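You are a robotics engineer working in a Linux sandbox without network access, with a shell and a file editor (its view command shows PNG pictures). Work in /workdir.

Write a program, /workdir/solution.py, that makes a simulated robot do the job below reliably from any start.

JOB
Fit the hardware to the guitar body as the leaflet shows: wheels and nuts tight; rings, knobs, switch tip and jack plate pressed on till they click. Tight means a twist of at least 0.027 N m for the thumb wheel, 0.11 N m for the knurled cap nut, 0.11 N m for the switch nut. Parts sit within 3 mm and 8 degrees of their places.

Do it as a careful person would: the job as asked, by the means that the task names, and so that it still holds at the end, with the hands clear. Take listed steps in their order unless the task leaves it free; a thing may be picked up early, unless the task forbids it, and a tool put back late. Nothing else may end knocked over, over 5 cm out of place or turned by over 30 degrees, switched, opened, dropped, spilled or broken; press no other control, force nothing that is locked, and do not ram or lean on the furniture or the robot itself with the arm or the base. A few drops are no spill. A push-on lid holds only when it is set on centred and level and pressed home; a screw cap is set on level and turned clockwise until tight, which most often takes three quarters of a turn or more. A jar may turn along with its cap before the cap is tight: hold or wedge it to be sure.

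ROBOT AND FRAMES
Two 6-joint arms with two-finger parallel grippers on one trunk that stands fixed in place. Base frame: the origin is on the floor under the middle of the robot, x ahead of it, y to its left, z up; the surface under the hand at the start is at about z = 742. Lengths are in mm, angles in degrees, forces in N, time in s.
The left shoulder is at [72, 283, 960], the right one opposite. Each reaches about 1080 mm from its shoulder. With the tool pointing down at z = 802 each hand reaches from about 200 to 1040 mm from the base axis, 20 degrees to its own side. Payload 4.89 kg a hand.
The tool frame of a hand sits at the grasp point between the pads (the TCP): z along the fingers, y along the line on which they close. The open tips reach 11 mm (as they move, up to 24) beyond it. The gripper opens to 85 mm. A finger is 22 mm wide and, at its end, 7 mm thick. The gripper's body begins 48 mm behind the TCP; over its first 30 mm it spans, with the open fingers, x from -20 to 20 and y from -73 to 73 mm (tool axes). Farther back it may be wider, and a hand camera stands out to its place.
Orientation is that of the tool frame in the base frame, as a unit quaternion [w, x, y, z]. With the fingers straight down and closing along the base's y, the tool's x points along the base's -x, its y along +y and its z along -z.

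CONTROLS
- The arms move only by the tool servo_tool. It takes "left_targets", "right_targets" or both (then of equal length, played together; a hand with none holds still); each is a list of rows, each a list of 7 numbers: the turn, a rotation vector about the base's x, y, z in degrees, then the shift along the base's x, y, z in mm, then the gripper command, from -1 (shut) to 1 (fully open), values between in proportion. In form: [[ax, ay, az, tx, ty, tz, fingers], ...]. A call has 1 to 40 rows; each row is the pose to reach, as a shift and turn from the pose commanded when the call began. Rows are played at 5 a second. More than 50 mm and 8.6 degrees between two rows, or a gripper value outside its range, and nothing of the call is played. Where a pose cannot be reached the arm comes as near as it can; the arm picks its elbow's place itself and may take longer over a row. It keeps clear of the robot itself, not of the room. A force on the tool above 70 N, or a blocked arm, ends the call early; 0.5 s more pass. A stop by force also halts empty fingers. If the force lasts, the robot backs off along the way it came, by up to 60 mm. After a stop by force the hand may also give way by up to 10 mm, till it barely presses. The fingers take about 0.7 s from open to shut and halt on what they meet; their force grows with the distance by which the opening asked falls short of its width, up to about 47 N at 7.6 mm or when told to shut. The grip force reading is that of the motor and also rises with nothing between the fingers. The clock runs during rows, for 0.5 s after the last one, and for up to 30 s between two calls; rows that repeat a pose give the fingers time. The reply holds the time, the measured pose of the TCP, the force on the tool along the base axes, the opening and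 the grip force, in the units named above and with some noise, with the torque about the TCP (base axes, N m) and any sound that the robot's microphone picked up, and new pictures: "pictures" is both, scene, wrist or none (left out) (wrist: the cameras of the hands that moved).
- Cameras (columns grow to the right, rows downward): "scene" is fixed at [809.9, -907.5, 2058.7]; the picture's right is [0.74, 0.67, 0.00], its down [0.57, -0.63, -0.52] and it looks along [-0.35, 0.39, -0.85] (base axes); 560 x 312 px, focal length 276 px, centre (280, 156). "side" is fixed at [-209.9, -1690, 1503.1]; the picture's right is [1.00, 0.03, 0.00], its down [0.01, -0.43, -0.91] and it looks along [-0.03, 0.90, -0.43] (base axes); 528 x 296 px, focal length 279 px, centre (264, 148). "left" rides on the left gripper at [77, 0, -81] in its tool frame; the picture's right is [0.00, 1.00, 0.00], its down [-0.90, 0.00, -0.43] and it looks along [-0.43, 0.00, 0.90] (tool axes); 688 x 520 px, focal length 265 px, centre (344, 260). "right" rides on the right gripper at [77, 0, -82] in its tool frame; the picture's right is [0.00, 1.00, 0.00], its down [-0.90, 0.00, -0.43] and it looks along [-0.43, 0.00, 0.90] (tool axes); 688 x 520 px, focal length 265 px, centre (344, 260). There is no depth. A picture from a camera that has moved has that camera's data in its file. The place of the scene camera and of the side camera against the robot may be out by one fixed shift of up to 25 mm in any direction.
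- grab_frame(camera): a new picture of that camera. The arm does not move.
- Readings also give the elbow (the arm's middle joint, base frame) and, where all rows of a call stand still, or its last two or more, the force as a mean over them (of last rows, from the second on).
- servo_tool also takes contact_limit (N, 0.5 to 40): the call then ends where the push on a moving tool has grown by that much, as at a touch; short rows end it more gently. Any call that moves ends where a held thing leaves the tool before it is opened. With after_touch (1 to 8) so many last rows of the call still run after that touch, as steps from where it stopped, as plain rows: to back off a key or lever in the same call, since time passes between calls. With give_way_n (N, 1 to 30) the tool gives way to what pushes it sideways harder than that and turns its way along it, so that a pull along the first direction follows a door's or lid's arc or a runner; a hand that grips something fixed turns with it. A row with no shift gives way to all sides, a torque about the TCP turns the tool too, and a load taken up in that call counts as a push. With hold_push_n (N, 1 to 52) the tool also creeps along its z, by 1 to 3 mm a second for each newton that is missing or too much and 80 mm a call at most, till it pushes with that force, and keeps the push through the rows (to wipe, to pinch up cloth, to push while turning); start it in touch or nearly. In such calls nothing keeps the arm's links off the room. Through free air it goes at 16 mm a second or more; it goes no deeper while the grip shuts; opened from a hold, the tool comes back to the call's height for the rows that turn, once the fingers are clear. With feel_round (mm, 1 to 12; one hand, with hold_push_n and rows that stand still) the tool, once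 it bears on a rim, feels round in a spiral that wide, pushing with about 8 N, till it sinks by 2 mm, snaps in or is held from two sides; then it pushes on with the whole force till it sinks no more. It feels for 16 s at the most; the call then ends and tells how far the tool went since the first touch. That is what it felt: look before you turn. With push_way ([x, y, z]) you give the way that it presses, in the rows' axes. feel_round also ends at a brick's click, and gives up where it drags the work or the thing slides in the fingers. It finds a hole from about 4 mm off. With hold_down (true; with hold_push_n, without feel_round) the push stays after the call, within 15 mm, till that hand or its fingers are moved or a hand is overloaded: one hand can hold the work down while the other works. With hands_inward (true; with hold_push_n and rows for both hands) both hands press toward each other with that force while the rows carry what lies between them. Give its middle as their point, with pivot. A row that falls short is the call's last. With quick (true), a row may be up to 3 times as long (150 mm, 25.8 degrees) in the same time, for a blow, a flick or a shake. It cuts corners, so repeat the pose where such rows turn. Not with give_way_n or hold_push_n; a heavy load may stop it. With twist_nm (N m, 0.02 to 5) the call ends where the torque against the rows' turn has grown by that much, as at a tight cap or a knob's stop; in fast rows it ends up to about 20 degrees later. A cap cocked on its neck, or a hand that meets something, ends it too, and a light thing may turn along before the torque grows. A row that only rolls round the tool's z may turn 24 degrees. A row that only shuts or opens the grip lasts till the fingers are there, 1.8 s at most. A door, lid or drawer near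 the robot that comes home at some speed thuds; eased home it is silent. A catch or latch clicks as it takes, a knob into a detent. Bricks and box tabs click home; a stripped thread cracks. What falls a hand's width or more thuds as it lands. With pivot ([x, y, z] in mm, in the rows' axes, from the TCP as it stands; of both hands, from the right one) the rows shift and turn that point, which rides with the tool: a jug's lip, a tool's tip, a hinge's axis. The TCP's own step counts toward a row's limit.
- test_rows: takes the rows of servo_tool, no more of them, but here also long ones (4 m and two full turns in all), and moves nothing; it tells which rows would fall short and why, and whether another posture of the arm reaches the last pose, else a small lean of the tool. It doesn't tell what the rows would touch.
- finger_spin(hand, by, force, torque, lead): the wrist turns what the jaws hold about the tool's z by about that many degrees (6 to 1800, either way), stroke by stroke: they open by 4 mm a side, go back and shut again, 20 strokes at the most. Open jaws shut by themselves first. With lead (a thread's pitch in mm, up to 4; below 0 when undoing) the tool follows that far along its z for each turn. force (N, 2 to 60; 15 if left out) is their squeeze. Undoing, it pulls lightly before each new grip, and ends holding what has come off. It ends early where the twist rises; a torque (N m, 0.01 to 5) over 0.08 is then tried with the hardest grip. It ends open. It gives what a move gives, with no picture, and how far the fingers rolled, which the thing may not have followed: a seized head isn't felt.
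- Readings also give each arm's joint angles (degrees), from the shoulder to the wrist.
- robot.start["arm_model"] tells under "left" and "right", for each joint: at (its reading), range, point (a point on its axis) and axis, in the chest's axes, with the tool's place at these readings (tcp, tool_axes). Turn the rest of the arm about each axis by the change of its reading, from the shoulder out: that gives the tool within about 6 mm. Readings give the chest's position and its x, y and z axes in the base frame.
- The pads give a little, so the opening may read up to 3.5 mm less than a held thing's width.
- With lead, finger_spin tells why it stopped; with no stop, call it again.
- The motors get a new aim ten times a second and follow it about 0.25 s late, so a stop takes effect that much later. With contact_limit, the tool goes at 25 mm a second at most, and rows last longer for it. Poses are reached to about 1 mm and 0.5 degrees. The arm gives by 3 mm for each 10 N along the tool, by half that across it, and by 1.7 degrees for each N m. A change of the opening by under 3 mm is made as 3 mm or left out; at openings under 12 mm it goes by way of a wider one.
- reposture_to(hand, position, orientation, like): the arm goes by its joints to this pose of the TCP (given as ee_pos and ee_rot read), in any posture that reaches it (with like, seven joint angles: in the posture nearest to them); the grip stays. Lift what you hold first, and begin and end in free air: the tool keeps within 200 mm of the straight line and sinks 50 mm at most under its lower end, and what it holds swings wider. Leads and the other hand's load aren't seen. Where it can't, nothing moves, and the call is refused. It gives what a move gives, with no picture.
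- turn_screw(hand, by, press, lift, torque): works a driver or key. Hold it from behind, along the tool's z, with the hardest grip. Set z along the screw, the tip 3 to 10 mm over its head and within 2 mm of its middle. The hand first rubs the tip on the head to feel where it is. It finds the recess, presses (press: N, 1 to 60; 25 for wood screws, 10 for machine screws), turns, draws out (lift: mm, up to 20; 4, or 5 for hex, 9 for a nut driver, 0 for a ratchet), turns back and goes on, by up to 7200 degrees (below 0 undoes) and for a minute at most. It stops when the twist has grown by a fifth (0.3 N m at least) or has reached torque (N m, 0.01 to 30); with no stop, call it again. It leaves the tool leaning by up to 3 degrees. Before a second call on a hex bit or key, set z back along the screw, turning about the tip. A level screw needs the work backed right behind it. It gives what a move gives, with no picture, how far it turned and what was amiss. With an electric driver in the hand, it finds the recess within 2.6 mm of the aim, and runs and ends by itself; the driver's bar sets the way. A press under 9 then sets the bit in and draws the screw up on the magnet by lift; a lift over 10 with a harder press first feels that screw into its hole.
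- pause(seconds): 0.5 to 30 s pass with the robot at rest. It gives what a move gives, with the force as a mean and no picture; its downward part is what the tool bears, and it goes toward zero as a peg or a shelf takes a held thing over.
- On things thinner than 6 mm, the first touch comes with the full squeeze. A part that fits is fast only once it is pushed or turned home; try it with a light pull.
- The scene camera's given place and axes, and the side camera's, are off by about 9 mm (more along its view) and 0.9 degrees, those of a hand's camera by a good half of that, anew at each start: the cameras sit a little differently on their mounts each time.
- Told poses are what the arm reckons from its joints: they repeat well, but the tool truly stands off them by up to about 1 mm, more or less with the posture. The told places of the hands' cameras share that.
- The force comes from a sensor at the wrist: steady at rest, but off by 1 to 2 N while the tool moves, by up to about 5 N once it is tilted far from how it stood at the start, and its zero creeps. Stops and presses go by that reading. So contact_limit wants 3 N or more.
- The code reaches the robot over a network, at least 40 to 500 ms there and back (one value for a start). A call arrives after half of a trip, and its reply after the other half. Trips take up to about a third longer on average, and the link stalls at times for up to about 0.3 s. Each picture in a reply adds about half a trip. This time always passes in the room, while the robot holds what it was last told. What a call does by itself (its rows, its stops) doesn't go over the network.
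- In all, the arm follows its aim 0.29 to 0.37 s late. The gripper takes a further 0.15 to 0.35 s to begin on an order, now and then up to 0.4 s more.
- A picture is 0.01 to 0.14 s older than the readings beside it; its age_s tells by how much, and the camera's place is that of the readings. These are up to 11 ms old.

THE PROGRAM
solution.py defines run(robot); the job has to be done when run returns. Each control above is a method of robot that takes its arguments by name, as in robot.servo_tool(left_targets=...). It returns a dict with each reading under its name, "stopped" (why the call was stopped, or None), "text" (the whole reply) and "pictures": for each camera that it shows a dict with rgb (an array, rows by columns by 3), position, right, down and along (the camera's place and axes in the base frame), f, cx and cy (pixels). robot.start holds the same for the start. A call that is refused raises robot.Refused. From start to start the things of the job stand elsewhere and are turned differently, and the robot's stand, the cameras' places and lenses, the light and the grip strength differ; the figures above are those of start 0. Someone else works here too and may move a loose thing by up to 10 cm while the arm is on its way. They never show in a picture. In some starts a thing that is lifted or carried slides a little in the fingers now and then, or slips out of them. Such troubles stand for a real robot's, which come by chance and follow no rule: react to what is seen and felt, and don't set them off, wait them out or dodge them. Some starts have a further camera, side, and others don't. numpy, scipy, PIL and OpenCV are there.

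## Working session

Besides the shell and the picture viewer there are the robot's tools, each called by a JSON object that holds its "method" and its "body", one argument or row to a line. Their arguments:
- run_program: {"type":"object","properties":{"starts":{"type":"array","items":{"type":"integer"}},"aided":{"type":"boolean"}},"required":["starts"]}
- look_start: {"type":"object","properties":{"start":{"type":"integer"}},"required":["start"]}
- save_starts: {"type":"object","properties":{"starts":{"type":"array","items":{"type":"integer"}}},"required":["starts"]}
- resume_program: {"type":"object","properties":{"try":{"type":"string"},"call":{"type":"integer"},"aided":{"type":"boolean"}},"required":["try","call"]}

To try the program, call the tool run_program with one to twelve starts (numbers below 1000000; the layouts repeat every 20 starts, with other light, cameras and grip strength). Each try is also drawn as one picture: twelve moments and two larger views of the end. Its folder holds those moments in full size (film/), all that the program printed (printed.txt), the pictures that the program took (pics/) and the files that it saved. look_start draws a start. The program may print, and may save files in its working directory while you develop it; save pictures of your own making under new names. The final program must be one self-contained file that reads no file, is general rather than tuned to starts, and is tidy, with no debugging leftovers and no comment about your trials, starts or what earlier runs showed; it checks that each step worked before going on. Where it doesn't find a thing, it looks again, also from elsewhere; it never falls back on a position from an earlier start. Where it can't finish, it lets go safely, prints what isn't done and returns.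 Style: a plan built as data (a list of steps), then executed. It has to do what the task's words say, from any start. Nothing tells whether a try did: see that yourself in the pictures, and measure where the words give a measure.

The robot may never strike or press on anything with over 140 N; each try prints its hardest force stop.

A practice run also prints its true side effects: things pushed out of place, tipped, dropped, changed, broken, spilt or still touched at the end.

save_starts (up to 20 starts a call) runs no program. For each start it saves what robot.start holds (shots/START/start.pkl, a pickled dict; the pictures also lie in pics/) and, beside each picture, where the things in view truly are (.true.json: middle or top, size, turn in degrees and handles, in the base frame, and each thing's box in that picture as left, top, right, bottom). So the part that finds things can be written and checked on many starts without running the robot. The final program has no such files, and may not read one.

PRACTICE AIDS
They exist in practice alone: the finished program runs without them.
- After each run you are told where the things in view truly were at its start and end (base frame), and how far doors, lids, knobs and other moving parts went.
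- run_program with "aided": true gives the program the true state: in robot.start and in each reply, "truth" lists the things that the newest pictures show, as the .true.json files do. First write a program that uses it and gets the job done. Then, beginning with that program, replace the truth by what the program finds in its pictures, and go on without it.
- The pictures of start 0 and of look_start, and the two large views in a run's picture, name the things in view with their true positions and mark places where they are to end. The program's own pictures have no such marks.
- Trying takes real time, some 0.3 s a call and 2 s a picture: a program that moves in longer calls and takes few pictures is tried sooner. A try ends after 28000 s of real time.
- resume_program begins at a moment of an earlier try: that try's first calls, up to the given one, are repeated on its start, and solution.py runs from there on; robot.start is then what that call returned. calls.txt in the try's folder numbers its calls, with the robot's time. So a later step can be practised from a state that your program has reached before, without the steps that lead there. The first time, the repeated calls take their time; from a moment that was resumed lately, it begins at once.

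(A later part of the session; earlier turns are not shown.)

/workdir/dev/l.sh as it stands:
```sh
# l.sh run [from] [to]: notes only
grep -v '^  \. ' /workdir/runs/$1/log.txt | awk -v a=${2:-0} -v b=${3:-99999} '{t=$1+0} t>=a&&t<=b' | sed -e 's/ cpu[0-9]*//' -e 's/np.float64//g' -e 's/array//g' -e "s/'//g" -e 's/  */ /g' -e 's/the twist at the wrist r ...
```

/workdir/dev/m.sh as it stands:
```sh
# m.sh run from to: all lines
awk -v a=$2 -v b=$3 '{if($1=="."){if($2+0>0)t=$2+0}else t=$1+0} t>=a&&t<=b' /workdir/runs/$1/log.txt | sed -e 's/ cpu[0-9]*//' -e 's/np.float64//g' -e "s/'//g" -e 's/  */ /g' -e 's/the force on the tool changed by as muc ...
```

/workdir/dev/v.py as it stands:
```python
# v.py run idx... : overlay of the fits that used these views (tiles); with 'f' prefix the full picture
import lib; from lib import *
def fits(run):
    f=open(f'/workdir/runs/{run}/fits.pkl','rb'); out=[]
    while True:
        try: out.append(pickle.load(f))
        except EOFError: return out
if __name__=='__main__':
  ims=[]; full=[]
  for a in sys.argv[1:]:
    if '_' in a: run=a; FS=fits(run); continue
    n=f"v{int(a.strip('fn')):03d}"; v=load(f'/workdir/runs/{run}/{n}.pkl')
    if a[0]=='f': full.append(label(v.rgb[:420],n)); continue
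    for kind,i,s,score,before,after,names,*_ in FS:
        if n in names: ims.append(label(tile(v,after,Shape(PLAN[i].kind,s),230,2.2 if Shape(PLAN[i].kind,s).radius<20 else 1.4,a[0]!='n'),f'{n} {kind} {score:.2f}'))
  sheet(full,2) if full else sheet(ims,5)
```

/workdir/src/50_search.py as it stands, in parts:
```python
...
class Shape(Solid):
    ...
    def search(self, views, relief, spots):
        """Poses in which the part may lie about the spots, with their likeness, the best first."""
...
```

```bash
cd /workdir; cat > dev/s.py <<'E'
import sys,re,glob
for r in sys.argv[1:]:
    print('==',r); out=[]; last=None
    for l in open(glob.glob(f'/workdir/runs/*{r}/log.txt')[0]):
        if re.search(r' (DROP|TROUBLE|GAVEUP) ',l):
            t,rest=l.strip().split(None,1); rest=rest.replace('TROUBLE ','').replace('the ','')[:60]
            if rest==last: out[-1][2]+=1
            else: out.append([t,rest,1])
            last=rest
    print('; '.join(f'{t} {x}'+(f' x{n}' if n>1 else '') for t,x,n in out[:45]))
E
python3 dev/s.py 016_start300 016_start301 016_start303
```

```text
== 016_start300
451s cpu34 DROP cap nut [ -41. -230.   25.]; 453s cpu34 cap nut slipped out of hand; 617s cpu41 DROP silver pickup [-43. 236.  26.]; 619s cpu41 silver pickup slipped out of hand; 726s cpu46 hand did not get hold of black pickup; 840s cpu51 DROP white pickup [157. 145.  97.]; 842s cpu51 white pickup slipped out of hand; 920s cpu59 white pickup is not where it was; 974s cpu67 white pickup is not where it was; 1030s cpu76 no hand can get at white pickup; 1045s cpu81 no hand can get at white pickup; 1060s cpu86 no hand can get at white pickup; 1075s cpu90 no hand can get at white pickup; 1089s cpu93 white pickup is not where it was; 1163s cpu101 white pickup is not where it was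; 1163s cpu101 GAVEUP white pickup white pickup could not be fitted; 1483s cpu121 GAVEUP wide ring wide ring could not be fitted; 1869s cpu130 DROP switch tip [ -47. -181.   53.]; 1871s cpu130 switch tip slipped out of hand; 2073s cpu137 DROP cream knob [-119.   65.   64.]; 2075s cpu137 cream knob slipped out of hand; 2243s cpu144 DROP black knob [   6. -304.   22.]; 2245s cpu144 black knob slipped out of hand
== 016_start301
214s cpu29 DROP tailpiece [-38. 190.  54.]; 216s cpu29 tailpiece slipped out of hand; 928s cpu311 GAVEUP tailpiece too long; 954s cpu312 DROP thumb wheel [ -70. -222.   28.]; 956s cpu312 thumb wheel slipped out of hand; 1129s cpu326 DROP thumb wheel [-135. -222.   33.]; 1131s cpu326 thumb wheel slipped out of hand; 1235s cpu332 DROP bridge [-20. 156.  68.]; 1237s cpu332 bridge slipped out of hand; 1387s cpu340 DROP cap nut [-66.  65.  65.]; 1389s cpu340 cap nut slipped out of hand; 1582s cpu354 DROP silver pickup [-17.  93.  82.]; 1585s cpu354 silver pickup slipped out of hand; 1684s cpu379 right hand has no way there; 1686s cpu380 right hand has no way there x4; 1697s cpu381 right hand has no way there x3; 1703s cpu381 GAVEUP silver pickup silver pickup could not be fitte; 1706s cpu382 right hand has no way there x4; 1716s cpu383 right hand has no way there x3; 1725s cpu384 right hand has no way there x2; 1728s cpu384 GAVEUP black pickup black pickup could not be fitted; 1730s cpu384 right hand has no way there; 1733s cpu385 right hand has no way there x2; 1742s cpu385 silver pickup did not come up by itself; 1743s cpu386 right hand has no way there; 1745s cpu387 right hand has no way there; 1747s cpu388 right hand has no way there; 1749s cpu389 right hand has no way there; 1751s cpu390 right hand has no way there; 1751s cpu390 GAVEUP white pickup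 white pickup could not be fitted; 1753s cpu391 right hand has no way there; 1755s cpu392 right hand has no way there; 1758s cpu393 right hand has no way there; 1760s cpu394 right hand has no way there; 1762s cpu395 right hand has no way there; 1764s cpu396 right hand has no way there; 1766s cpu397 right hand has no way there; 1768s cpu398 right hand has no way there; 1770s cpu400 right hand has no way there; 1770s cpu400 GAVEUP wide ring wide ring could not be fitted; 1773s cpu400 right hand has no way there; 1774s cpu401 right hand has no way there; 1776s cpu402 right hand has no way there; 1778s cpu403 right hand has no way there; 1780s cpu404 right hand has no way there
== 016_start303
213s cpu31 DROP tailpiece [  0. 123.  67.]; 214s cpu31 tailpiece slipped out of hand; 280s cpu35 DROP thumb wheel [ 103. -142.   48.]; 282s cpu35 thumb wheel slipped out of hand; 376s cpu41 DROP thumb wheel [-171.  -75.   43.]; 378s cpu41 thumb wheel slipped out of hand; 556s cpu64 DROP cap nut [-105. -161.   27.]; 558s cpu64 cap nut slipped out of hand; 669s cpu70 DROP cap nut [-46. 106.  65.]; 671s cpu70 cap nut slipped out of hand; 768s cpu79 DROP silver pickup [12. 88. 77.]; 769s cpu79 silver pickup slipped out of hand; 1007s cpu107 silver pickup is not where it was; 1242s cpu135 no hand can get at silver pickup; 1254s cpu139 silver pickup is not where it was; 1474s cpu166 silver pickup is not where it was; 1474s cpu166 GAVEUP silver pickup too long; 1582s cpu186 DROP black pickup [ -0. -15.  48.]; 1584s cpu186 black pickup slipped out of hand; 1763s cpu202 DROP white pickup [-138.   98.   61.]; 1765s cpu202 white pickup slipped out of hand; 2177s cpu240 GAVEUP wide ring wide ring could not be fitted; 2270s cpu242 DROP narrow ring [81. 54. 63.]; 2272s cpu242 narrow ring slipped out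 of hand; 2388s cpu248 DROP jack plate [ -37. -263.   15.]; 2390s cpu248 jack plate slipped out of hand; 2503s cpu255 DROP switch washer [ -93. -196.   48.]; 2505s cpu255 switch washer slipped out of hand; 2555s cpu259 hand did not get hold of switch washer; 2606s cpu263 hand did not get hold of switch washer; 2657s cpu267 hand did not get hold of switch washer; 2713s cpu271 hand did not get hold of switch washer; 2764s cpu276 hand did not get hold of switch washer; 2818s cpu281 hand did not get hold of switch washer; 2879s cpu289 hand did not get hold of switch washer; 2938s cpu297 hand did not get hold of switch washer; 2938s cpu297 GAVEUP switch washer switch washer could not be fitte; 2964s cpu298 DROP switch nut [ -70. -128.   60.]; 2966s cpu298 switch nut slipped out of hand; 3166s cpu309 DROP cream knob [-89. -90.  74.]; 3168s cpu309 cream knob slipped out of hand; 3339s cpu316 DROP black knob [ -49. -220.   30.]; 3340s cpu316 black knob slipped out of hand; 3413s cpu321 black knob did not go onto its place; 3478s cpu322 black knob did not go onto its place
```

```bash
cd /workdir; cat > dev/s.py <<'E'
import sys,re,glob
for r in sys.argv[1:]:
    out=[]; last=''
    for l in open(glob.glob(f'/workdir/runs/*{r}/log.txt')[0]):
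        if re.search(r' (DROP|TROUBLE|GAVEUP) ',l):
            t,_,rest=l.strip().split(None,2); rest=re.sub(r'\s+',' ',rest.replace('TROUBLE ','').replace('the ','').replace('.',''))[:60]
            if 'slipped' in rest and last.startswith('DROP'): continue
            if rest.startswith('GAVEUP'): rest=' '.join(rest.split()[:3])
            if rest==last: out[-1][2]+=1
            else: out.append([t[:-1],rest,1])
            last=rest
    out=[o for o,n in zip(out,out[1:]+[[0,'DROP']]) if not(o[1].startswith('DROP') and n[1].startswith('DROP'))]
    print('==',r,'; '.join(f'{t} {x}'+(f' x{n}' if n>1 else '') for t,x,n in out[:30]))
E
python3 dev/s.py 016_start{304,307,309,310,311,313,314,315,317}
```

```text
== 016_start304 225 tailpiece slipped out of hand x2; 365 no hand can get at tailpiece; 379 tailpiece is not where it was; 429 no hand can get at tailpiece x5; 484 GAVEUP tailpiece tailpiece; 514 thumb wheel slipped out of hand; 615 DROP thumb wheel [-126 -290 23]; 776 hand met something on its way down to bridge x9; 908 GAVEUP bridge bridge; 1156 DROP silver pickup [-40 176 79]; 1258 hand did not get hold of black pickup; 1565 DROP white pickup [70 14 58]; 1983 GAVEUP wide ring; 2487 DROP switch washer [ -86 -132 68]; 2548 hand did not get hold of switch washer x8; 3038 GAVEUP switch washer
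== 016_start307 470 DROP cap nut [ 91 -68 52]; 539 cap nut does not sit on its place x7; 702 DROP black pickup [-94 50 65]; 764 right hand was stopped on its way: it fell short; 770 black pickup did not come up by itself; 778 right hand was stopped on its way: it fell short x6; 813 GAVEUP black pickup; 816 right hand was stopped on its way: it fell short x9; 843 GAVEUP white pickup; 844 right hand was stopped on its way: it fell short x9; 853 GAVEUP wide ring; 854 right hand was stopped on its way: it fell short x9; 862 GAVEUP narrow ring; 863 right hand was stopped on its way: it fell short x9; 872 GAVEUP narrow ring
== 016_start309 650 DROP cap nut [ -95 -144 46]; 1341 GAVEUP cap nut; 1413 DROP black pickup [201 281 122]; 1506 black pickup is not where it was; 2159 GAVEUP wide ring; 2183 DROP narrow ring [ 99 300 26]; 2241 hand did not get hold of narrow ring; 2612 DROP switch washer [ -89 -175 53]; 2670 hand did not get hold of switch washer x8; 3128 GAVEUP switch washer
== 016_start310 349 DROP bridge [ 1 86 64]; 600 bridge is not where it was x2; 816 no hand can get at bridge x4; 856 GAVEUP bridge bridge; 906 cap nut does not sit on its place; 945 DROP cap nut [ -68 -263 27]; 1230 hand met something on its way down to white pickup; 1299 DROP white pickup [-146 129 61]; 2179 white pickup was not found; 2179 GAVEUP white pickup; 2206 DROP wide ring [ 3 162 77]; 2596 left hand does not reach place of wide ring x8; 2596 GAVEUP wide ring
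== 016_start311 783 DROP black pickup [ 96 105 50]; 1235 GAVEUP wide ring; 1610 DROP switch washer [ -80 -112 74]; 1664 no hand can get at switch washer x7; 1837 hand did not get hold of switch washer; 1837 GAVEUP switch washer
== 016_start313 399 DROP bridge [ 1 91 67]; 445 no hand can get at bridge x8; 506 GAVEUP bridge bridge; 582 DROP cap nut [-41 133 70]; 1530 cap nut was not found; 1530 GAVEUP cap nut; 2098 DROP wide ring [ 38 263 18]; 2272 GAVEUP wide ring; 2299 DROP narrow ring [ 0 -16 61]; 3110 narrow ring was not found; 3110 GAVEUP narrow ring; 4089 DROP cream knob [ -83 -121 76]; 4200 GAVEUP black knob x2
== 016_start314 476 DROP bridge [ -5 107 71]; 522 no hand can get at bridge x8; 604 GAVEUP bridge bridge; 1152 DROP white pickup [-13 -57 51]; 1608 GAVEUP wide ring; 2003 DROP switch washer [-78 -81 79]; 2824 switch washer was not found; 2824 GAVEUP switch washer; 2945 DROP cream knob [-71 -89 80]; 3029 cream knob did not go onto its place x8; 3492 GAVEUP cream knob
== 016_start315 382 DROP bridge [-29 188 62]; 987 GAVEUP bridge bridge; 1015 DROP cap nut [ 32 -171 49]; 1982 cap nut is not where it was; 1982 GAVEUP cap nut; 2011 DROP cap nut [-39 129 68]; 3621 cap nut was not found; 3621 GAVEUP cap nut; 3894 DROP white pickup [ 1 -74 60]; 4148 hand did not get hold of wide ring; 4214 GAVEUP wide ring; 4214 GAVEUP narrow ring x2; 4214 GAVEUP jack plate; 4214 GAVEUP switch washer; 4214 GAVEUP switch nut; 4214 GAVEUP switch tip; 4214 GAVEUP cream knob x2; 4214 GAVEUP black knob x2
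== 016_start317 803 DROP white pickup [-158 112 63]; 1650 white pickup was not found; 1650 GAVEUP white pickup; 1676 wide ring slipped out of hand x2; 2097 GAVEUP wide ring; 2386 DROP switch washer [ -85 -145 59]; 2442 hand did not get hold of switch washer x8; 2906 GAVEUP switch washer; 3208 DROP black knob [-90 51 67]; 3291 black knob did not go onto its place x3; 3430 black knob slipped out of hand; 3513 black knob did not go onto its place x2; 3617 black knob slipped out of hand; 3670 hand did not get hold of black knob; 3670 GAVEUP black knob
```

```bash
cd /workdir; sh dev/l.sh 016_start300 1163 1260 | head -20; sh dev/l.sh 016_start300 700 1040 220| head -40
```

```text
1163s inspect white pickup [v151, v152] 0.00 d [-0.07 0.26 0.8 ] lean 0.0 (white pickup, ([ 0.2, -0.1, -0.3]), 0)
1163s TROUBLE the white pickup is not where it was
1163s GAVEUP white pickup the white pickup could not be fitted
1163s STEP wide ring
1173s inspect wide ring [v153, v154] 0.73 d [-0.25 -0.06 -0.17] lean 0.0 (wide pickup ring, ([0.5, 0.8, 0.9]), 0)
1182s took wide ring 48.0 48.279 31.494 False [-0.2 -0.18 -0.3 ] bite 3.573 lean 0 off 0
1200s STEP wide ring
1210s inspect wide ring [v155, v156] 0.72 d [-0.08 -0.07 -0.4 ] lean 0.0 (wide pickup ring, ([-0.3, 0.8, 0.6]), 0)
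1220s took wide ring 48.0 48.279 30.093 False [ 0.08 -0.07 0.4 ] bite 3.573 lean 0 off 0
1235s STEP wide ring
1245s inspect wide ring [v157, v158] 0.74 d [ 0.12 -0.22 -1.98] lean 0.0 (wide pickup ring, ([0.2, 0.5, 0.8]), 0)
1255s took wide ring 48.4 48.279 37.098 False [-0.4 0.19 0.39] bite 3.573 lean 0 off 14
706s body [-0.04 0.01 -0.14 0.02 -0.01 0.02] 0.629
706s inspect silver pickup [v090, v091] 0.44 d [ 0.2 -0.26 0.34] lean 0.0 (wide silver pickup, ([0.2, 0.3, 0.1]), 0)
706s misfit silver pickup True 0.328 1.308 0.053
706s inspect bridge [v090, v091] 0.53 d [ 0.4 0.14 -0.5 ] lean 0.0 (guitar bridge, ([-0.1, 0.6, 0.1]), 0)
706s misfit bridge True 0.421 0.462 0.185
706s STEP black pickup
716s inspect black pickup [v092, v093] 0.67 d [ 0.4 -0.11 -0.89] lean 0.0 (black pickup, ([-0.4, 0.6, 1. ]), 0)
726s took black pickup 0.0 17.38 0.59 True [-0.55 0.18 -0.28] bite 6.952 lean 0 off 0
726s TROUBLE the hand did not get hold of the black pickup
726s STEP black pickup
740s leads [((0.65), black pickup, ([-55., 360., 11.])), ((0.6), black pickup, ([-55., 360., 16.])), ((0.36), black pickup, ([-58., 364., 16.])), ((0.34), black pickup, ([-53., 358., 14.]))]
761s examine black pickup [v097, v098, v099] 0.69 d [0. 0. 0.] lean 0.0 (black pickup, ([-0.5, 0.2, 0.9]), 0)
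761s others [((0.63), black pickup, 180), ((0.68), black pickup, 0), ((0.27), black pickup, 180), ((0.69), black pickup, 0), ((0.68), black pickup, 0)]
770s inspect black pickup [v100, v101] 0.59 d [ 0.25 -0.26 0.16] lean 0.0 (black pickup, ([-0.8, 0.5, 0.8]), 0)
780s took black pickup 17.2 17.38 0.686 True [-0.39 -0.39 0.61] bite 6.952 lean 0 off 0
790s body [-0.15 0.11 -0.14 0.01 0.04 0.02] 0.607
790s hold black pickup [v102] 0.53 d [ 0.3 0.02 -0.11] lean 0.4 [-0.37 0.11 0.33] 0.4 (black pickup, ([-0.9, 0.2, 1.4]), 0)
793s over [-0.29 -0.5 0.41]
797s down -15.959 0 -16 -17
809s body [ 0.31 0.07 -0.12 -0. 0.03 -0.01] 0.63
809s inspect black pickup [v103, v104] 0.38 d [-0.3 -0.28 0.69] lean 0.0 (black pickup, ([-0.1, -0.1, 0. ]), 0)
809s misfit black pickup True 0.416 1.657 0.25
809s inspect silver pickup [v103, v104] 0.49 d [ 0.32 -0.47 -0.37] lean 0.0 (wide silver pickup, ([0. , 0.3, 1. ]), 0)
809s misfit silver pickup True 0.567 0.597 0.3
809s STEP white pickup
820s inspect white pickup [v105, v106] 0.81 d [0.01 0.14 0.25] lean 0.0 (white pickup, ([ 0.4, -0.2, -0.5]), 0)
830s took white pickup 17.2 17.38 1.331 True [ 0.09 -0.44 -0.44] bite 6.952 lean 0 off 0
840s DROP white pickup [157. 145. 97.]
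842s TROUBLE the white pickup slipped out of the hand
846s STEP white pickup
862s leads [((0.56), white pickup, ([158., 145., 18.])), ((0.56), white pickup, ([158., 145., 17.])), ((0.51), white pickup, ([158., 145., 29.])), ((0.46), white pickup, ([157., 145., 26.]))]
883s examine white pickup [v110, v111, v112] 0.40 d [0. 0. 0.] lean 0.0 (white pickup, ([0.1, 0.1, 0.3]), 0)
883s others [((0.35), white pickup, 0), ((0.39), white pickup, 180), ((0.4), white pickup, 0), ((0.35), white pickup, 180), ((0.25), white pickup, 180)]
903s examine white pickup [v113, v114, v115] 0.45 d [0. 0. 0.] lean 180.0 (white pickup, ([-2.1, 3.8, 10.1]), 0)
903s others [((0.15), white pickup, 0), ((0.41), white pickup, 0), ((0.45), white pickup, 180), ((0.14), white pickup, 180), ((0.26), white pickup, 180)]
920s inspect white pickup [v116, v117] -0.15 d [-3.64 2.05 3.41] lean 180.0 (white pickup, ([1.5, 1.8, 6.7]), 0)
920s TROUBLE the white pickup is not where it was
920s STEP white pickup
937s leads [((0.58), white pickup, ([158., 146., 15.])), ((0.45), white pickup, ([157., 145., 28.])), ((0.42), white pickup, ([159., 146., 19.])), ((0.38), white pickup, ([161., 149., 10.]))]
958s examine white pickup [v121, v122, v123] 0.42 d [0. 0. 0.] lean 0.0 (white pickup, ([-0.3, 0.2, 0.9]), 0)
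```

```bash
cd /workdir; sh dev/m.sh 016_start301 1660 1690 200 | tail -22; echo; sh dev/m.sh 016_start307 745 780 330 | tail -24
```

```text
 . 1660.5 r [617.5 -10.7 873.3] [-0.1 0.1 -96. ] F [0.7 0.1 0.7] M [-0.01 0.06 0.01] w 84.6 0.1 
 . v197 call 587
1660s inspect silver pickup [v196, v197] 0.56 d [0.34 -0.15 -0.4 ] lean 81.6 (wide silver pickup, array([-0.8, 0.8, 1.1]), 82)
 . 1672.8 r [616.1 23.7 860.4] [-33.8 16.7 57.1] F [-0.7 1.9 1.8] M [-0.11 -0.11 0.02] w 84.6 0.1 
 . 1675.2 r [615.4 33.1 857.1] [-35.5 36.6 92.2] F [-1.5 2. 2.1] M [-0.04 -0.19 0.11] w 84.6 0.1 
 . 1679.1 r [617.2 11.9 835.5] [-35.5 36.5 92.2] F [-1.2 2.7 2.2] M [-0.12 -0.14 0.07] w 84.6 0.1 
 . 1681.2 r [617.2 12.1 835.5] [-35.5 36.4 92.2] F [-1.4 2.8 2.2] M [-0.1 -0.19 0.09] w 69.0 54.5 
1681s took silver pickup 69.0 69.23 59.117 False [-0.01 0.69 -0.28] bite 3.848 lean 45 off 0
 . 1683.7 r [616.9 11.2 850. ] [-35.6 36.6 92.2] F [-0.6 -0.3 -0.8] M [-0.23 -0.18 0.1 ] w 69.0 54.5 
1684s TROUBLE the right hand has no way there
 . 1686.4 r [617. 12. 865.9] [-35.4 36.4 92.2] F [-0.6 2.2 0.3] M [-0.09 -0.09 0. ] w 69.0 54.3 
1686s TROUBLE the right hand has no way there
 . 1689.2 r [617. 11.7 880.4] [-35.4 36.4 92.2] F [-1.4 2.6 0.3] M [-0.13 -0.17 0.08] w 69.0 54.5 
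1689s TROUBLE the right hand has no way there

 . 746.2 r [511.1 -338.9 867.8] [-0. -0. -108.2] F [-0.4 -0.2 -0.4] M [0.01 -0.08 0. ] w 85.0 0.0 
 . v121 call 337
746s inspect black pickup [v120, v121] 0.57 d [0.14 -0.1 -0.16] lean 90.0 (black pickup, array([-0.3, 1. , 0.3]), 90)
 . 751.0 r [513.2 -317.2 845.2] [-24.7 -22.4 -88.7] F [-0.4 -0.9 -0.7] M [0.05 -0.09 0.04] w 85.0 0.1 
 . 754.8 r [511.5 -332.3 818.9] [-24.7 -22.4 -88.7] F [-1.2 -0.2 -0.3] M [0. -0.2 0.11] w 85.0 0.1 
 . 756.7 r [511.6 -332.2 820.1] [-24.5 -22.7 -88.7] F [-2.5 0.7 3.5] M [-0.09 -0.31 0.11] w 69.1 53.5 
757s took black pickup 69.1 69.596 58.399 False [-0.25 0.18 -0.25] bite 6.47 lean 30 off 0
 . 759.2 r [511.2 -332.3 834.3] [-24.5 -22.7 -88.7] F [-1.9 -0.2 -1.8] M [-0.05 -0.27 0.14] w 69.1 53.9 
 . 764.0 r [673.3 -95.8 806.8] [-24.5 -22.7 -88.7] F [-1.6 -1.1 -1.5] M [0.07 -0.22 0.13] w 69.1 53.5 right hand out of reach, approached as far as the arm can: row 20 (row 20: the arm would meet the other arm; short by 4.0 mm and 0.0 degrees)
764s TROUBLE the right hand was stopped on its way: it fell short
 . 765.5 r [673.7 -96.4 809.6] [-24.5 -22.7 -88.7] F [-1.5 -0.3 -1.7] M [-0.05 -0.21 0.11] w 69.1 53.6 right hand out of reach, approached as far as the arm can: row 3 (row 3: the arm would meet the other arm; short by 5.0 mm and 0.0 degrees)
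 . 766.6 r [672.8 -95.8 805.9] [-24.5 -22.7 -88.7] F [-1.4 -0.2 -2. ] M [-0.09 -0.21 0.11] w 69.1 53.3 
 . 768.4 r [673. -95.7 806.2] [-24.5 -22.7 -88.7] F [-1.3 -0.7 -1.2] M [-0.01 -0.2 0.1 ] w 76.0 0.1 
 . 769.9 r [674.3 -83.1 827.7] [-24.5 -22.7 -88.7] F [-1. -0.3 -0.8] M [-0.02 -0.17 0.07] w 76.0 0.0 
770s TROUBLE the black pickup did not come up by itself
 . 771.5 r [674.4 -70.6 848.9] [-24.5 -22.7 -88.7] F [-1.6 -0.5 -1. ] M [-0.02 -0.24 0.12] w 76.0 0.0 
772s STEP black pickup
 . 778.2 r [674.4 -70.8 848.8] [-24.4 -22.2 -88.2] F [-1.7 0.4 -1.3] M [-0.16 -0.23 0.13] w 85.0 0.0 right hand out of reach, approached as far as the arm can: row 1 (row 1: the arm would meet the other arm; short by 2.0 mm and 5.0 degrees)
778s TROUBLE the right hand was stopped on its way: it fell short
778s STEP black pickup
```

```bash
cd /workdir; sh dev/m.sh 016_start303 2535 2610 200 | grep -v ' v[0-9]* call' | tail -40
```

```text
2535s examine switch washer [v356, v357, v358] 0.89 d [0. 0. 0.] lean 0.0 (switch washer, array([0.1, 0.5, -0.2]), 0)
2535s others [((0.89), switch washer, 0)]
 . 2540.5 r [710.2 -212.4 810.5] [-0.1 0. 51.4] F [0.7 0.8 -0.1] M [-0.13 0.1 0.02] w 85.1 0.1 
 . 2542.6 r [710.5 -212.5 809.5] [-0.1 -0.1 90.4] F [0.5 0.3 -0.3] M [-0.03 0.04 0.01] w 85.1 0.0 
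 . 2546.2 r [710. -237. 809.3] [-0.2 0. -1.5] F [0.5 1. -0.5] M [-0.13 0.07 -0.01] w 85.1 0.1 
2546s inspect switch washer [v359, v360] 0.82 d [0.21 0.02 -0.06] lean 0.0 (switch washer, array([-0.1, 0.5, -0.1]), 0)
 . 2548.2 r [710.1 -212.3 801.2] [0.1 0.1 9.6] F [0.1 0.9 -0.4] M [-0.12 -0.01 0.01] w 45.2 0.1 
 . 2551.5 r [710.1 -212.4 774.6] [0.1 0.1 9.6] F [0.4 1.2 -0.1] M [-0.16 0.05 0. ] w 45.2 0.0 
 . 2553.5 r [709.8 -212.4 769.9] [0.1 0.1 9.6] F [0.3 0.9 1.3] M [-0.1 0.03 0.01] w 45.2 0.0 stopped in row 8 (right hand): TOUCH
 . 2555.0 r [709.9 -212.4 772.1] [0. 0. 9.6] F [-0.2 -0.2 1.2] M [-0.02 -0.03 0.01] w 0.0 35.0 stopped in row 2 (right hand): the held thing left the tool; the commanded pose is now the measured one
2555s took switch washer 0.0 31.098 1.472 True [-0.28 -0.11 -1.68] bite 1.428 lean 0 off 0
2555s TROUBLE the hand did not get hold of the switch washer
 . 2557.0 r [709.8 -212.4 772.5] [0. 0.1 9.6] F [-0.5 -0.1 0.6] M [-0.02 -0.02 0.02] w 7.9 0.1 
 . 2558.4 r [709.5 -212.4 797.3] [0. 0. 9.6] F [1. 0.4 -0.6] M [-0.05 0.12 0. ] w 7.9 0.1 
2558s STEP switch washer
 . 2562.8 r [710. -212.4 887.4] [0.1 -0.3 116.5] F [0.6 0.7 -0.2] M [-0.09 0.09 -0.01] w 85.1 0.1 
 . 2566.8 r [710.1 -212.3 888.1] [0.2 0. 6.4] F [0.4 1. -0.5] M [-0.13 0.05 -0.01] w 85.1 0.0 
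 . 2570.8 r [710.2 -212.4 888.1] [-0. -0. -103.6] F [-0.2 0.6 0. ] M [-0.06 -0.03 -0.01] w 85.1 0.1 
2571s leads [((0.9), switch washer, array([-98., -150., 1.])), ((0.29), switch washer, array([-21., -119., 40.])), ((0.27), switch washer, array([-24., -131., 39.]))]
 . 2578.0 r [705.7 -220. 835.4] [0.1 0.2 53. ] F [-0.1 0. -0.3] M [0. -0.01 -0.01] w 85.1 0.1 
 . 2580.7 r [704.2 -223.4 814.4] [0. -0.1 115.5] F [0.3 0.7 0. ] M [-0.11 0.05 0.01] w 85.1 0.1 
 . 2584.7 r [704.3 -223.6 814.5] [0.2 0. 5.5] F [-0.2 1. -0.2] M [-0.14 -0.03 0. ] w 85.1 0.1 
 . 2588.7 r [703.9 -198.4 814.2] [0.3 -0.3 -102.5] F [-0.2 0.4 0.9] M [-0.05 -0.06 0. ] w 85.1 0.2 
2589s examine switch washer [v364, v365, v366] 0.89 d [0. 0. 0.] lean 0.0 (switch washer, array([0.6, 0.3, -0.3]), 0)
2589s others [((0.89), switch washer, 0)]
 . 2591.9 r [704.2 -223.5 809.5] [0.4 0. -55. ] F [0.3 0.7 -0.3] M [-0.11 0.04 0.01] w 85.1 0.0 
 . 2595.5 r [679.6 -173.1 809.2] [0. -0.1 39.9] F [0.4 0.5 -0.2] M [-0.05 0.05 0.02] w 85.1 0.1 
2596s inspect switch washer [v367, v368] 0.83 d [0.05 -0.07 -0.17] lean 0.0 (switch washer, array([0.5, 0.3, -0.1]), 0)
 . 2597.9 r [704.3 -173.5 801.1] [0. 0. 34.7] F [-0.2 1.3 -0.6] M [-0.18 -0.04 0.01] w 45.2 0.1 
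 . 2601.1 r [704.1 -173.5 774.9] [0. 0. 34.7] F [1. 0.2 -0.6] M [-0.02 0.13 0.01] w 45.2 0.2 
 . 2603.5 r [704.5 -173.5 770.2] [0. 0. 34.7] F [-0.3 0.3 0.3] M [-0.03 -0.02 0.01] w 45.2 0.2 stopped in row 8 (right hand): TOUCH
 . 2605.6 r [704.4 -173.3 773.6] [0. 0. 34.2] F [-0.8 -0.1 8.3] M [-0.08 0.13 -0.02] w 0.0 35.1 
2606s took switch washer 0.0 30.562 1.787 True [-0.08 0.15 -1.38] bite 1.508 lean 0 off 0
2606s TROUBLE the hand did not get hold of the switch washer
 . 2606.7 r [704.4 -173.3 773.6] [0.1 0. 34.2] F [0.8 0.6 2.7] M [-0.09 0.08 -0.02] w 0.0 34.5 
 . 2608.6 r [704.2 -173.5 774. ] [0. 0.1 34.2] F [-1. 0. 3.1] M [-0.05 -0.04 0. ] w 5.9 0.1 
2610s STEP switch washer
```

```bash
cd /workdir; grep -c 'out of reach' runs/01[56]*/log.txt | grep -v ':0'; sh dev/l.sh 016_start314 2945 3095 230; sh dev/l.sh 016_start317 3208 3295 230
```

```text
runs/015_start201/log.txt:2
runs/015_start204/log.txt:2
runs/015_start205/log.txt:1
runs/015_start210/log.txt:2
runs/015_start213/log.txt:2
runs/015_start214/log.txt:5
runs/015_start219/log.txt:6
runs/016_start301/log.txt:26
runs/016_start307/log.txt:44
2945s DROP cream knob [-71. -89. 80.]
2947s TROUBLE the cream knob slipped out of the hand
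2947s STEP cream knob
2960s leads [((0.7), cream knob, ([ -44., -107., 52.])), ((0.64), cream knob, ([ -44., -107., 51.])), ((0.35), cream knob, ([ -44., -107., 54.])), ((0.33), cream knob, ([ 35., -118., 51.]))]
2979s examine cream knob [v412, v413, v414] 0.71 d [0. 0. 0.] lean 0.0 (cream knob, ([ 0.4, 0.1, -1.5]), 180)
2979s others [((0.71), cream knob, 0), ((0.56), cream knob, 180), ((0.25), cream knob, 90)]
2991s inspect cream knob [v415, v416] 0.56 d [-0.33 -0.14 0.13] lean 0.0 (cream knob, ([ 0.7, 0.2, -1.6]), 180)
2999s took cream knob 21.6 20.901 0.074 True [ 0.34 -0.07 -0.3 ] bite 10.96 lean 0 off 0
3006s body [ 0.82 -0.13 0.25 -0.02 -0.01 0.02] 0.525
3006s hold cream knob [v417] 0.43 d [-0.18 -0.1 -0.26] lean 1.3 [0.04 0.26 1.33] 0.5 (cream knob, ([ 0.6, 0.2, -1.3]), 180)
3008s over [-0.32 -0.17 -0.28]
3009s down 17.382 14.1 5 2
3012s pushed 17.382
3029s felt 17.379 [-3.13 -1.08] None
3029s TROUBLE the cream knob did not go onto its place
3047s STEP cream knob
3055s inspect cream knob [v418, v419] 0.54 d [ 0.03 0.01 -1.28] lean 0.0 (cream knob, ([ 0.6, -0.3, -1.7]), 180)
3062s took cream knob 21.3 20.905 0.101 True [0.12 0.31 0.17] bite 10.941 lean 0 off 0
3070s body [ 0.27 0.24 -0.02 -0.01 -0.01 0.04] 0.501
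3070s hold cream knob [v420] 0.46 d [ 0.01 0.02 -0.04] lean 1.1 [ 0.1 0.04 -1.01] 0.3 (cream knob, ([ 0.5, 0.9, -1.9]), 180)
3072s over [-0.01 -0.04 0.03]
3074s down 17.066 14.1 5 2
3076s pushed 17.066
3093s felt 16.765 [ 2.44 -2.53] None
3093s TROUBLE the cream knob did not go onto its place
3208s DROP black knob [-90. 51. 67.]
3210s TROUBLE the black knob slipped out of the hand
3210s STEP black knob
3228s leads [((0.67), black knob, ([-101., 80., 49.])), ((0.65), black knob, ([-101., 80., 49.])), ((0.35), black knob, ([-102., 81., 50.])), ((0.34), black knob, ([-100., 80., 49.]))]
3246s examine black knob [v438, v439, v440] 0.63 d [0. 0. 0.] lean 0.0 (black knob, ([-0.2, 0.2, -0.3]), 180)
3246s others [((0.63), black knob, 0), ((0.62), black knob, 180), ((0.27), black knob, 90)]
3255s inspect black knob [v441, v442] 0.63 d [-0.01 0.04 -0.27] lean 0.0 (black knob, ([-0.2, 0.1, 0. ]), 180)
3263s took black knob 20.7 20.258 8.112 True [0.04 0.42 0.85] bite 4.068 lean 0 off 0
3268s body [-0.16 0.5 -0.05 0.01 0.02 0.02] 0.574
3268s hold black knob [v443] 0.61 d [ 1.11 0.23 -0.33] lean 0.8 [-1.03 0.33 -0.88] 1.4 (black knob, ([-1.2, -0.1, 1.1]), 180)
3270s over [-0.2 0.03 0.1 ]
3272s down 15.535 14.1 5 2
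3274s pushed 15.535
3291s felt 15.012 [-2.77 -0.4 ] None
3291s TROUBLE the black knob did not go onto its place
```

```bash
cd /workdir; grep -h 'out of reach' runs/015*/log.txt runs/016_start301/log.txt | sed 's/.*approached as far as the arm can//' | cut -c1-110 | sed 's/[0-9.]\+/N/g' | sort | uniq -c; cd dev; cat lib.py; python3 v.py 016_start314 n412 n413 n414 n415 n417 016_start317 n438 n439 n440 n441 n443
```

```text
     45 : row N (row N: joint N at its end (N is at the shoulder); short by N mm and N degrees)
      1 : row N (row N: the arm would meet the robot's body; short by N mm and N degrees)
import glob,pickle,sys,time
sys.path.insert(0,'/workdir/dev')
def note(*a,**k): pass
for _f in sorted(glob.glob('/workdir/src/*.py')): exec(compile(open(_f).read(),_f,'exec'))
np.set_printoptions(precision=2,suppress=True,linewidth=160)
class FakeRobot:
    def __init__(s,start): s.start=start
def sheet(ims,cols,f='/tmp/a.png'):
    rows=[np.hstack(ims[i:i+cols]) for i in range(0,len(ims),cols)]; W=max(r.shape[1] for r in rows)
    cv2.imwrite(f,np.vstack([np.pad(r,((0,0),(0,W-r.shape[1]),(0,0))) for r in rows])[...,::-1])
class FakeArm:
    def __init__(s,d): s.__dict__.update(d)
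def load(f,mounts=None):
    d=pickle.load(open(f,'rb')); p=d['picture']; p['rgb']=cv2.imdecode(p['png'],1); a=d['arm'] and FakeArm(d['arm'])
    if a and mounts: a.mount=mounts.get(a.side,a.mount)
    v=View(p,a); v.tag,v.truth,v.name,v.file=d['tag'],d['truth'],f.split('/')[-1][:-4],f; return v
def loadrun(run,tags=None,mounts=None):
    fs=sorted(glob.glob(f'/workdir/runs/{run}/v*.pkl'))
    return [load(f,mounts) for f in fs if tags is None or pickle.load(open(f,'rb'))['tag'].startswith(tags)]
def label(im,t):
    im=np.ascontiguousarray(im); cv2.putText(im,str(t),(2,11),0,.38,(0,0,0),3); cv2.putText(im,str(t),(2,11),0,.38,(255,255,0)); return im
def calruns(tags,pat='01[12]_*'):
    for f in sorted(glob.glob(f'/workdir/runs/{pat}/cal.pkl')):
        body,s,m=pickle.load(open(f,'rb')); r=f.split('/')[-2]
        yield r,body,s,[v for v in loadrun(r,tags,m) if v.arm and v.arm.side in m]
def tile(v,F,S,size=200,pad=1.4,draw=True,gamma=1):
    P,T,o=S.edges(apply(inverse(F),v.eye))[:3]; uv=v.project(apply(F,P))
    c=(uv.min(0)+uv.max(0))/2; k=size/(np.ptp(uv,axis=0).max()*pad)
    M=-np.array([[k,0,size/2-k*c[0]],[0,k,size/2-k*c[1]]]); M[:,2]+=size
    im=(255*(cv2.warpAffine(v.rgb,M,(size,size),flags=cv2.INTER_CUBIC)/255.)**gamma).astype(np.uint8)
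    for q in (uv@M[:,:2].T+M[:,2]) if draw else []: cv2.circle(im,(int(q[0]*16),int(q[1]*16)),6,(255,0,0),-1,cv2.LINE_AA,4)
    return im
```

View /tmp/a.png

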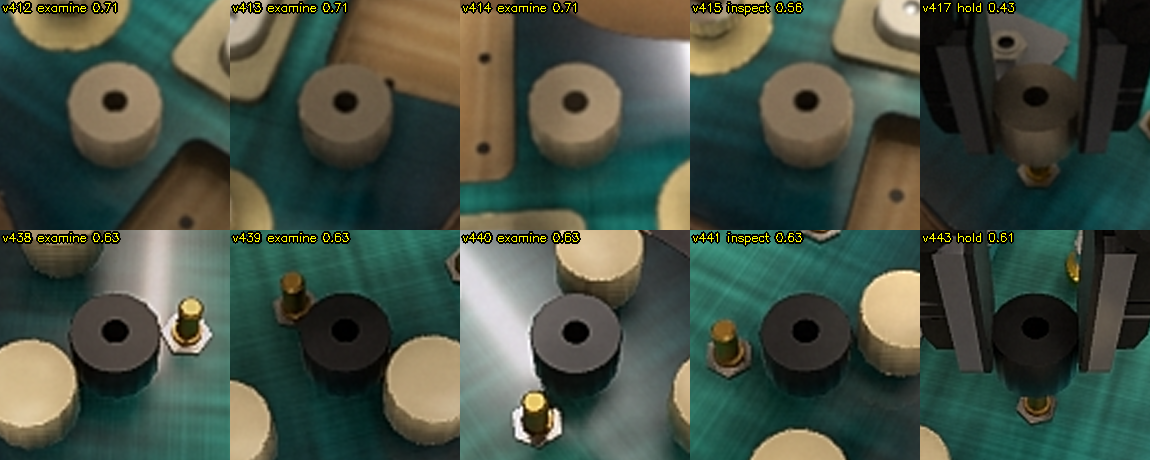

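```bash
cd /workdir; grep -H 'at its end' runs/015*/log.txt runs/016_start301/log.txt | sed -e 's/F \[.*approached as far as the arm can//' -e 's/runs.01._start//' -e 's/.log.txt//' -e 's/  */ /g' -e 's/(1 is at the shoulder)//'| awk 'NR%3==1' | cut -c1-170; sh dev/l.sh 016_start307 470 545 200; sh dev/l.sh 016_start309 650 800 200
```

```text
201: . 810.2 r [599.5 7.9 837.1] [ 0.2 0.6 -148.4] : row 4 (row 4: joint 6 at its end ; short by 2.0 mm and 9.0 degrees)
204: . 1024.7 r [600.2 22.6 829.7] [ -0.5 0.5 -147.4] : row 4 (row 4: joint 6 at its end ; short by 1.0 mm and 8.0 degrees)
213: . 305.8 r [727.7 192.6 826.2] [ 0.1 -0. -141.1] : row 4 (row 4: joint 6 at its end ; short by 1.0 mm and 9.0 degrees)
214: . 653.7 r [791.6 95.5 842.1] [ -0.3 -0. -148.8] : row 4 (row 4: joint 6 at its end ; short by 1.0 mm and 7.0 degrees)
214: . 980.4 r [710.7 100.9 836.9] [ -0.5 0.3 -145.9] : row 4 (row 4: joint 6 at its end ; short by 1.0 mm and 10.0 degrees)
219: . 784.5 r [715.7 158.9 831.4] [ -0. 0.3 -142.9] : row 4 (row 4: joint 6 at its end ; short by 2.0 mm and 9.0 degrees)
219: . 1091.1 r [635.3 158.2 826.9] [ -0.1 0.1 -139.7] : row 3 (row 3: joint 6 at its end ; short by 1.0 mm and 4.0 degrees)
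301: . 1743.2 r [ 615.6 11.7 1136. ] [-35.5 35.9 92.5] : row 1 (row 1: joint 3 at its end ; short by 5.0 mm and 0.0 degrees)
301: . 1749.3 r [ 613.9 13.7 1139.8] [-36. 35.5 92.3] : row 1 (row 1: joint 3 at its end ; short by 5.0 mm and 0.0 degrees)
301: . 1755.3 r [ 611.3 16. 1142.7] [-36.2 35. 92.6] : row 1 (row 1: joint 3 at its end ; short by 5.0 mm and 0.0 degrees)
301: . 1761.9 r [ 609.6 18.8 1145.8] [-36.6 34.6 92.8] : row 1 (row 1: joint 3 at its end ; short by 5.0 mm and 0.0 degrees)
301: . 1768.2 r [ 606.7 21.5 1149.3] [-36.6 33.9 93. ] : row 1 (row 1: joint 3 at its end ; short by 5.0 mm and 0.0 degrees)
301: . 1774.5 r [ 604.9 24. 1152.5] [-36.8 33.4 93.3] : row 1 (row 1: joint 3 at its end ; short by 5.0 mm and 0.0 degrees)
301: . 1780.3 r [ 601.8 26.6 1156. ] [-37.1 32.9 93.5] : row 1 (row 1: joint 3 at its end ; short by 5.0 mm and 0.0 degrees)
301: . 1786.1 r [ 599.4 29.1 1159.5] [-37.3 32.4 93.7] : row 1 (row 1: joint 3 at its end ; short by 5.0 mm and 0.0 degrees)
470s DROP cap nut [ 91. -68. 52.]
472s TROUBLE the cap nut slipped out of the hand
472s STEP cap nut
483s leads [((0.52), cap nut, ([ 91., -68., 49.])), ((0.42), cap nut, ([ 92., -68., 49.])), ((0.34), cap nut, ([28., 31., 46.])), ((0.34), cap nut, ([28., 31., 46.]))]
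501s examine cap nut [v080, v081, v082] 0.59 d [0. 0. 0.] lean 0.0 (knurled cap nut, ([-0.7, 0.9, 0. ]), 0)
501s others [((0.59), cap nut, 0), ((0.48), cap nut, 180), ((0.29), cap nut, 90)]
508s inspect cap nut [v083, v084] 0.51 d [-0.06 0.01 0.08] lean 0.0 (knurled cap nut, ([-0.6, 0.9, -0.1]), 0)
515s took cap nut 15.1 14.551 0.084 True [ 0.43 -0.07 0.38] bite 6.164 lean 0 off 0
522s body [-0.22 0.11 -0.21 -0.04 -0. -0.03] 0.697
522s hold cap nut [v085] 0.66 d [ 0.02 0.03 -0.15] lean 1.2 [ 0.1 0.15 -1.12] 0.3 (knurled cap nut, ([-0.1, 0.5, 0.1]), 1)
524s over [0.31 0.57 0.65]
525s down 20.343 18 17.5 16.0
528s pushed 20.343
539s body [-0.59 0.05 0.31 -0.05 0.01 0.07] 0.691
539s inspect cap nut [v086, v087] 0.51 d [-0.13 -0.14 2.17] lean 0.0 (knurled cap nut, ([-0.3, 0.4, -0.2]), 0)
539s misfit cap nut False 0.186 3.16 0.1
539s inspect tailpiece [v086, v087] 0.47 d [ 0.08 -0.27 -1.12] lean 0.0 (tailpiece, ([-0.6, 0.2, 0.3]), 0)
539s misfit tailpiece True 0.277 -0.123 0.165
539s inspect bridge [v086, v087] 0.53 d [ 0.34 0.08 -0.32] lean 0.0 (guitar bridge, ([-0.9, 0.6, -0.1]), 0)
539s misfit bridge True 0.348 0.673 0.118
539s TROUBLE the cap nut does not sit on its place
539s STEP cap nut
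650s DROP cap nut [ -95. -144. 46.]
652s TROUBLE the cap nut slipped out of the hand
652s STEP cap nut
666s leads [((0.39), cap nut, ([-104., -132., 7.])), ((0.37), cap nut, ([-104., -133., 8.])), ((0.32), cap nut, ([-105., -133., 7.])), ((0.32), cap nut, ([-104., -133., 10.]))]
687s examine cap nut [v092, v093, v094] 0.38 d [0. 0. 0.] lean 90.0 (knurled cap nut, ([-0.4, -0.6, 0.2]), 90)
687s others [((0.38), cap nut, 90), ((0.31), cap nut, 90), ((0.24), cap nut, 90)]
707s examine cap nut [v095, v096, v097] 0.38 d [0. 0. 0.] lean 90.0 (knurled cap nut, ([-0.4, -0.6, 0.3]), 90)
707s others [((0.38), cap nut, 90), ((0.32), cap nut, 90), ((0.26), cap nut, 0)]
727s examine cap nut [v098, v099, v100] 0.39 d [0. 0. 0.] lean 90.0 (knurled cap nut, ([-0.7, -0.6, 0.4]), 90)
727s others [((0.39), cap nut, 90), ((0.3), cap nut, 90), ((0.21), cap nut, 90)]
747s examine cap nut [v101, v102, v103] 0.35 d [0. 0. 0.] lean 90.0 (knurled cap nut, ([-0.4, -0.6, 0. ]), 90)
747s others [((0.35), cap nut, 90), ((0.27), cap nut, 90), ((0.24), cap nut, 0)]
766s leads [((0.4), cap nut, ([-106., -133., 7.])), ((0.38), cap nut, ([-106., -134., 8.])), ((0.36), cap nut, ([ 1., -97., 44.])), ((0.36), cap nut, ([-3., 31., 35.]))]
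789s examine cap nut [v109, v110, v111] 0.37 d [0. 0. 0.] lean 90.0 (knurled cap nut, ([-0.5, -0.8, 0.4]), 90)
789s others [((0.37), cap nut, 90), ((0.29), cap nut, 90), ((0.28), cap nut, 0)]
```

```bash
cd /workdir; cat > dev/st.py <<'E'
import sys,re,glob,collections,numpy as np
kind=sys.argv[1]; G=collections.defaultdict(lambda:[[],[]])
for f in sorted(glob.glob(f'/workdir/runs/{sys.argv[2]}*/log.txt')):
    for l in open(f):
        m=re.search(kind+r" (.*?) \['v(\d+).*?\] (-?[\d.]+) d .*lean ([\d.]+) \('(.*)', array\(\[(.*)\]\), (\d+)",l)
        if m:
            n,v,s,ln,tn,d,tl=m.groups(); d=np.linalg.norm([float(x) for x in d.split(',')])
            ok=d<3.5 and n.split()[-1] in tn
            G[n][1-ok].append((float(s),f.split('start')[1][:-8],int(v),round(d)))
for n,(a,b) in G.items():
    def few(xs,k):
        seen=set(); o=[]
        for x in xs:
            if x[1] not in seen: seen.add(x[1]); o.append(x)
        return o[:k]
    print(n,len(a),'low:',' '.join(f'{s}@{r}v{v}' for s,r,v,d in few(sorted(a),4)),'| false',len(b),' '.join(f'{s}@{r}v{v}d{d}' for s,r,v,d in few(sorted(b)[::-1],4)))
E
python3 dev/st.py examine 016; echo; python3 dev/st.py inspect 016
```

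```text
white pickup 24 low: 0.4@300v110 0.44@310v25 0.52@313v28 0.59@303v283 | false 91 0.46@300v129d10 0.28@310v323d157 0.26@317v240d144
silver pickup 18 low: 0.47@301v193 0.53@300v84 0.58@313v22 0.58@315v28 | false 34 0.48@303v197d50 0.39@301v190d48
black pickup 27 low: 0.55@309v224 0.57@313v25 0.59@304v173 0.63@300v28 | false 3 0.39@314v25d77
jack plate 10 low: 0.53@311v169 0.67@303v38 0.67@317v38 0.68@300v38 | false 7 0.69@317v327d93 0.69@314v52d53 0.69@301v38d102 0.67@309v288d91
cap nut 48 low: 0.28@315v435 0.35@309v101 0.4@301v160 0.49@310v154 | false 134 0.34@313v118d37 0.33@315v523d37 0.32@309v115d143 0.31@301v166d46
switch tip 2 low: 0.61@310v494 0.62@313v586 | false 1 0.65@300v204d79
cream knob 9 low: 0.59@301v234 0.6@303v448 0.64@310v507 0.71@314v412 | false 0 
black knob 9 low: 0.47@317v467 0.61@300v238 0.64@314v449 0.78@310v525 | false 0 
tailpiece 12 low: 0.55@304v64 0.55@309v46 0.56@307v39 0.57@303v46 | false 6 0.51@304v46d5 0.24@301v116d109
thumb wheel 16 low: 0.44@313v56 0.56@315v56 0.56@317v59 0.57@303v56 | false 1 0.65@311v51d49
bridge 13 low: 0.46@314v83 0.46@315v74 0.57@313v66 0.58@310v69 | false 26 0.58@310v61d4 0.3@315v170d104
switch washer 45 low: -0.0@314v246 0.65@317v407 0.72@301v203 0.78@313v560 | false 33 0.29@314v394d117 0.13@304v369d87
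switch nut 3 low: 0.56@307v138 0.66@301v216 0.77@311v210 | false 4 0.74@309v371d31 0.72@304v363d73 0.68@303v425d26 0.6@317v410d53
narrow ring 12 low: 0.52@313v540 0.56@304v267 0.57@310v454 0.68@311v155 | false 57 0.23@304v239d51 0.19@313v363d47 0.16@310v420d96
wide ring 7 low: 0.53@310v409 0.69@313v302 0.75@304v215 0.76@315v616 | false 6 0.14@310v389d27

jack plate 6 low: 0.55@311v172 0.57@307v126 0.63@310v473 | false 31 0.7@309v283d122 0.67@313v549d90 0.67@303v337d120 0.65@317v322d129
tailpiece 85 low: 0.39@311v101 0.39@314v126 0.4@317v93 0.41@307v105 | false 3 0.42@304v49d7
thumb wheel 63 low: 0.48@314v71 0.49@313v49 0.5@310v54 0.5@315v49 | false 0 
bridge 76 low: 0.39@314v90 0.44@313v77 0.44@315v69 0.49@311v101 | false 9 0.49@313v75d4 0.44@310v140d138
cap nut 69 low: 0.31@315v294 0.39@309v178 0.43@301v180 0.43@303v108 | false 0 
silver pickup 45 low: 0.35@310v165 0.35@313v269 0.38@311v119 0.39@315v571 | false 4 0.38@303v200d50
black pickup 59 low: 0.38@300v103 0.39@304v195 0.39@311v162 0.41@303v274 | false 1 -0.19@309v203d27
white pickup 43 low: 0.0@300v124 0.43@314v220 0.45@310v172 0.47@313v547 | false 6 0.38@300v138d9
wide ring 81 low: 0.4@315v603 0.65@313v307 0.69@304v210 0.7@300v159 | false 0 
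narrow ring 44 low: 0.52@310v458 0.56@304v271 0.57@313v543 0.62@317v314 | false 0 
switch washer 69 low: 0.45@313v592 0.51@301v222 0.51@310v487 0.56@300v210 | false 0 
switch nut 17 low: 0.49@314v400 0.51@307v144 0.52@301v222 0.58@311v216 | false 12 0.72@309v374d31 0.67@317v402d88 0.67@303v428d26 0.61@310v487d10
switch tip 11 low: 0.53@301v224 0.54@303v433 0.54@313v581 0.54@314v402 | false 14 0.58@317v418d62 0.58@309v379d60 0.58@300v207d79 0.5@310v500d22
cream knob 51 low: 0.45@314v427 0.59@317v423 0.61@300v217 0.61@303v438 | false 7 0.81@304v407d47 0.78@313v611d48 0.78@309v393d44 0.72@303v451d74
black knob 57 low: 0.43@317v470 0.63@314v444 0.64@301v254 0.64@310v520 | false 0 
```

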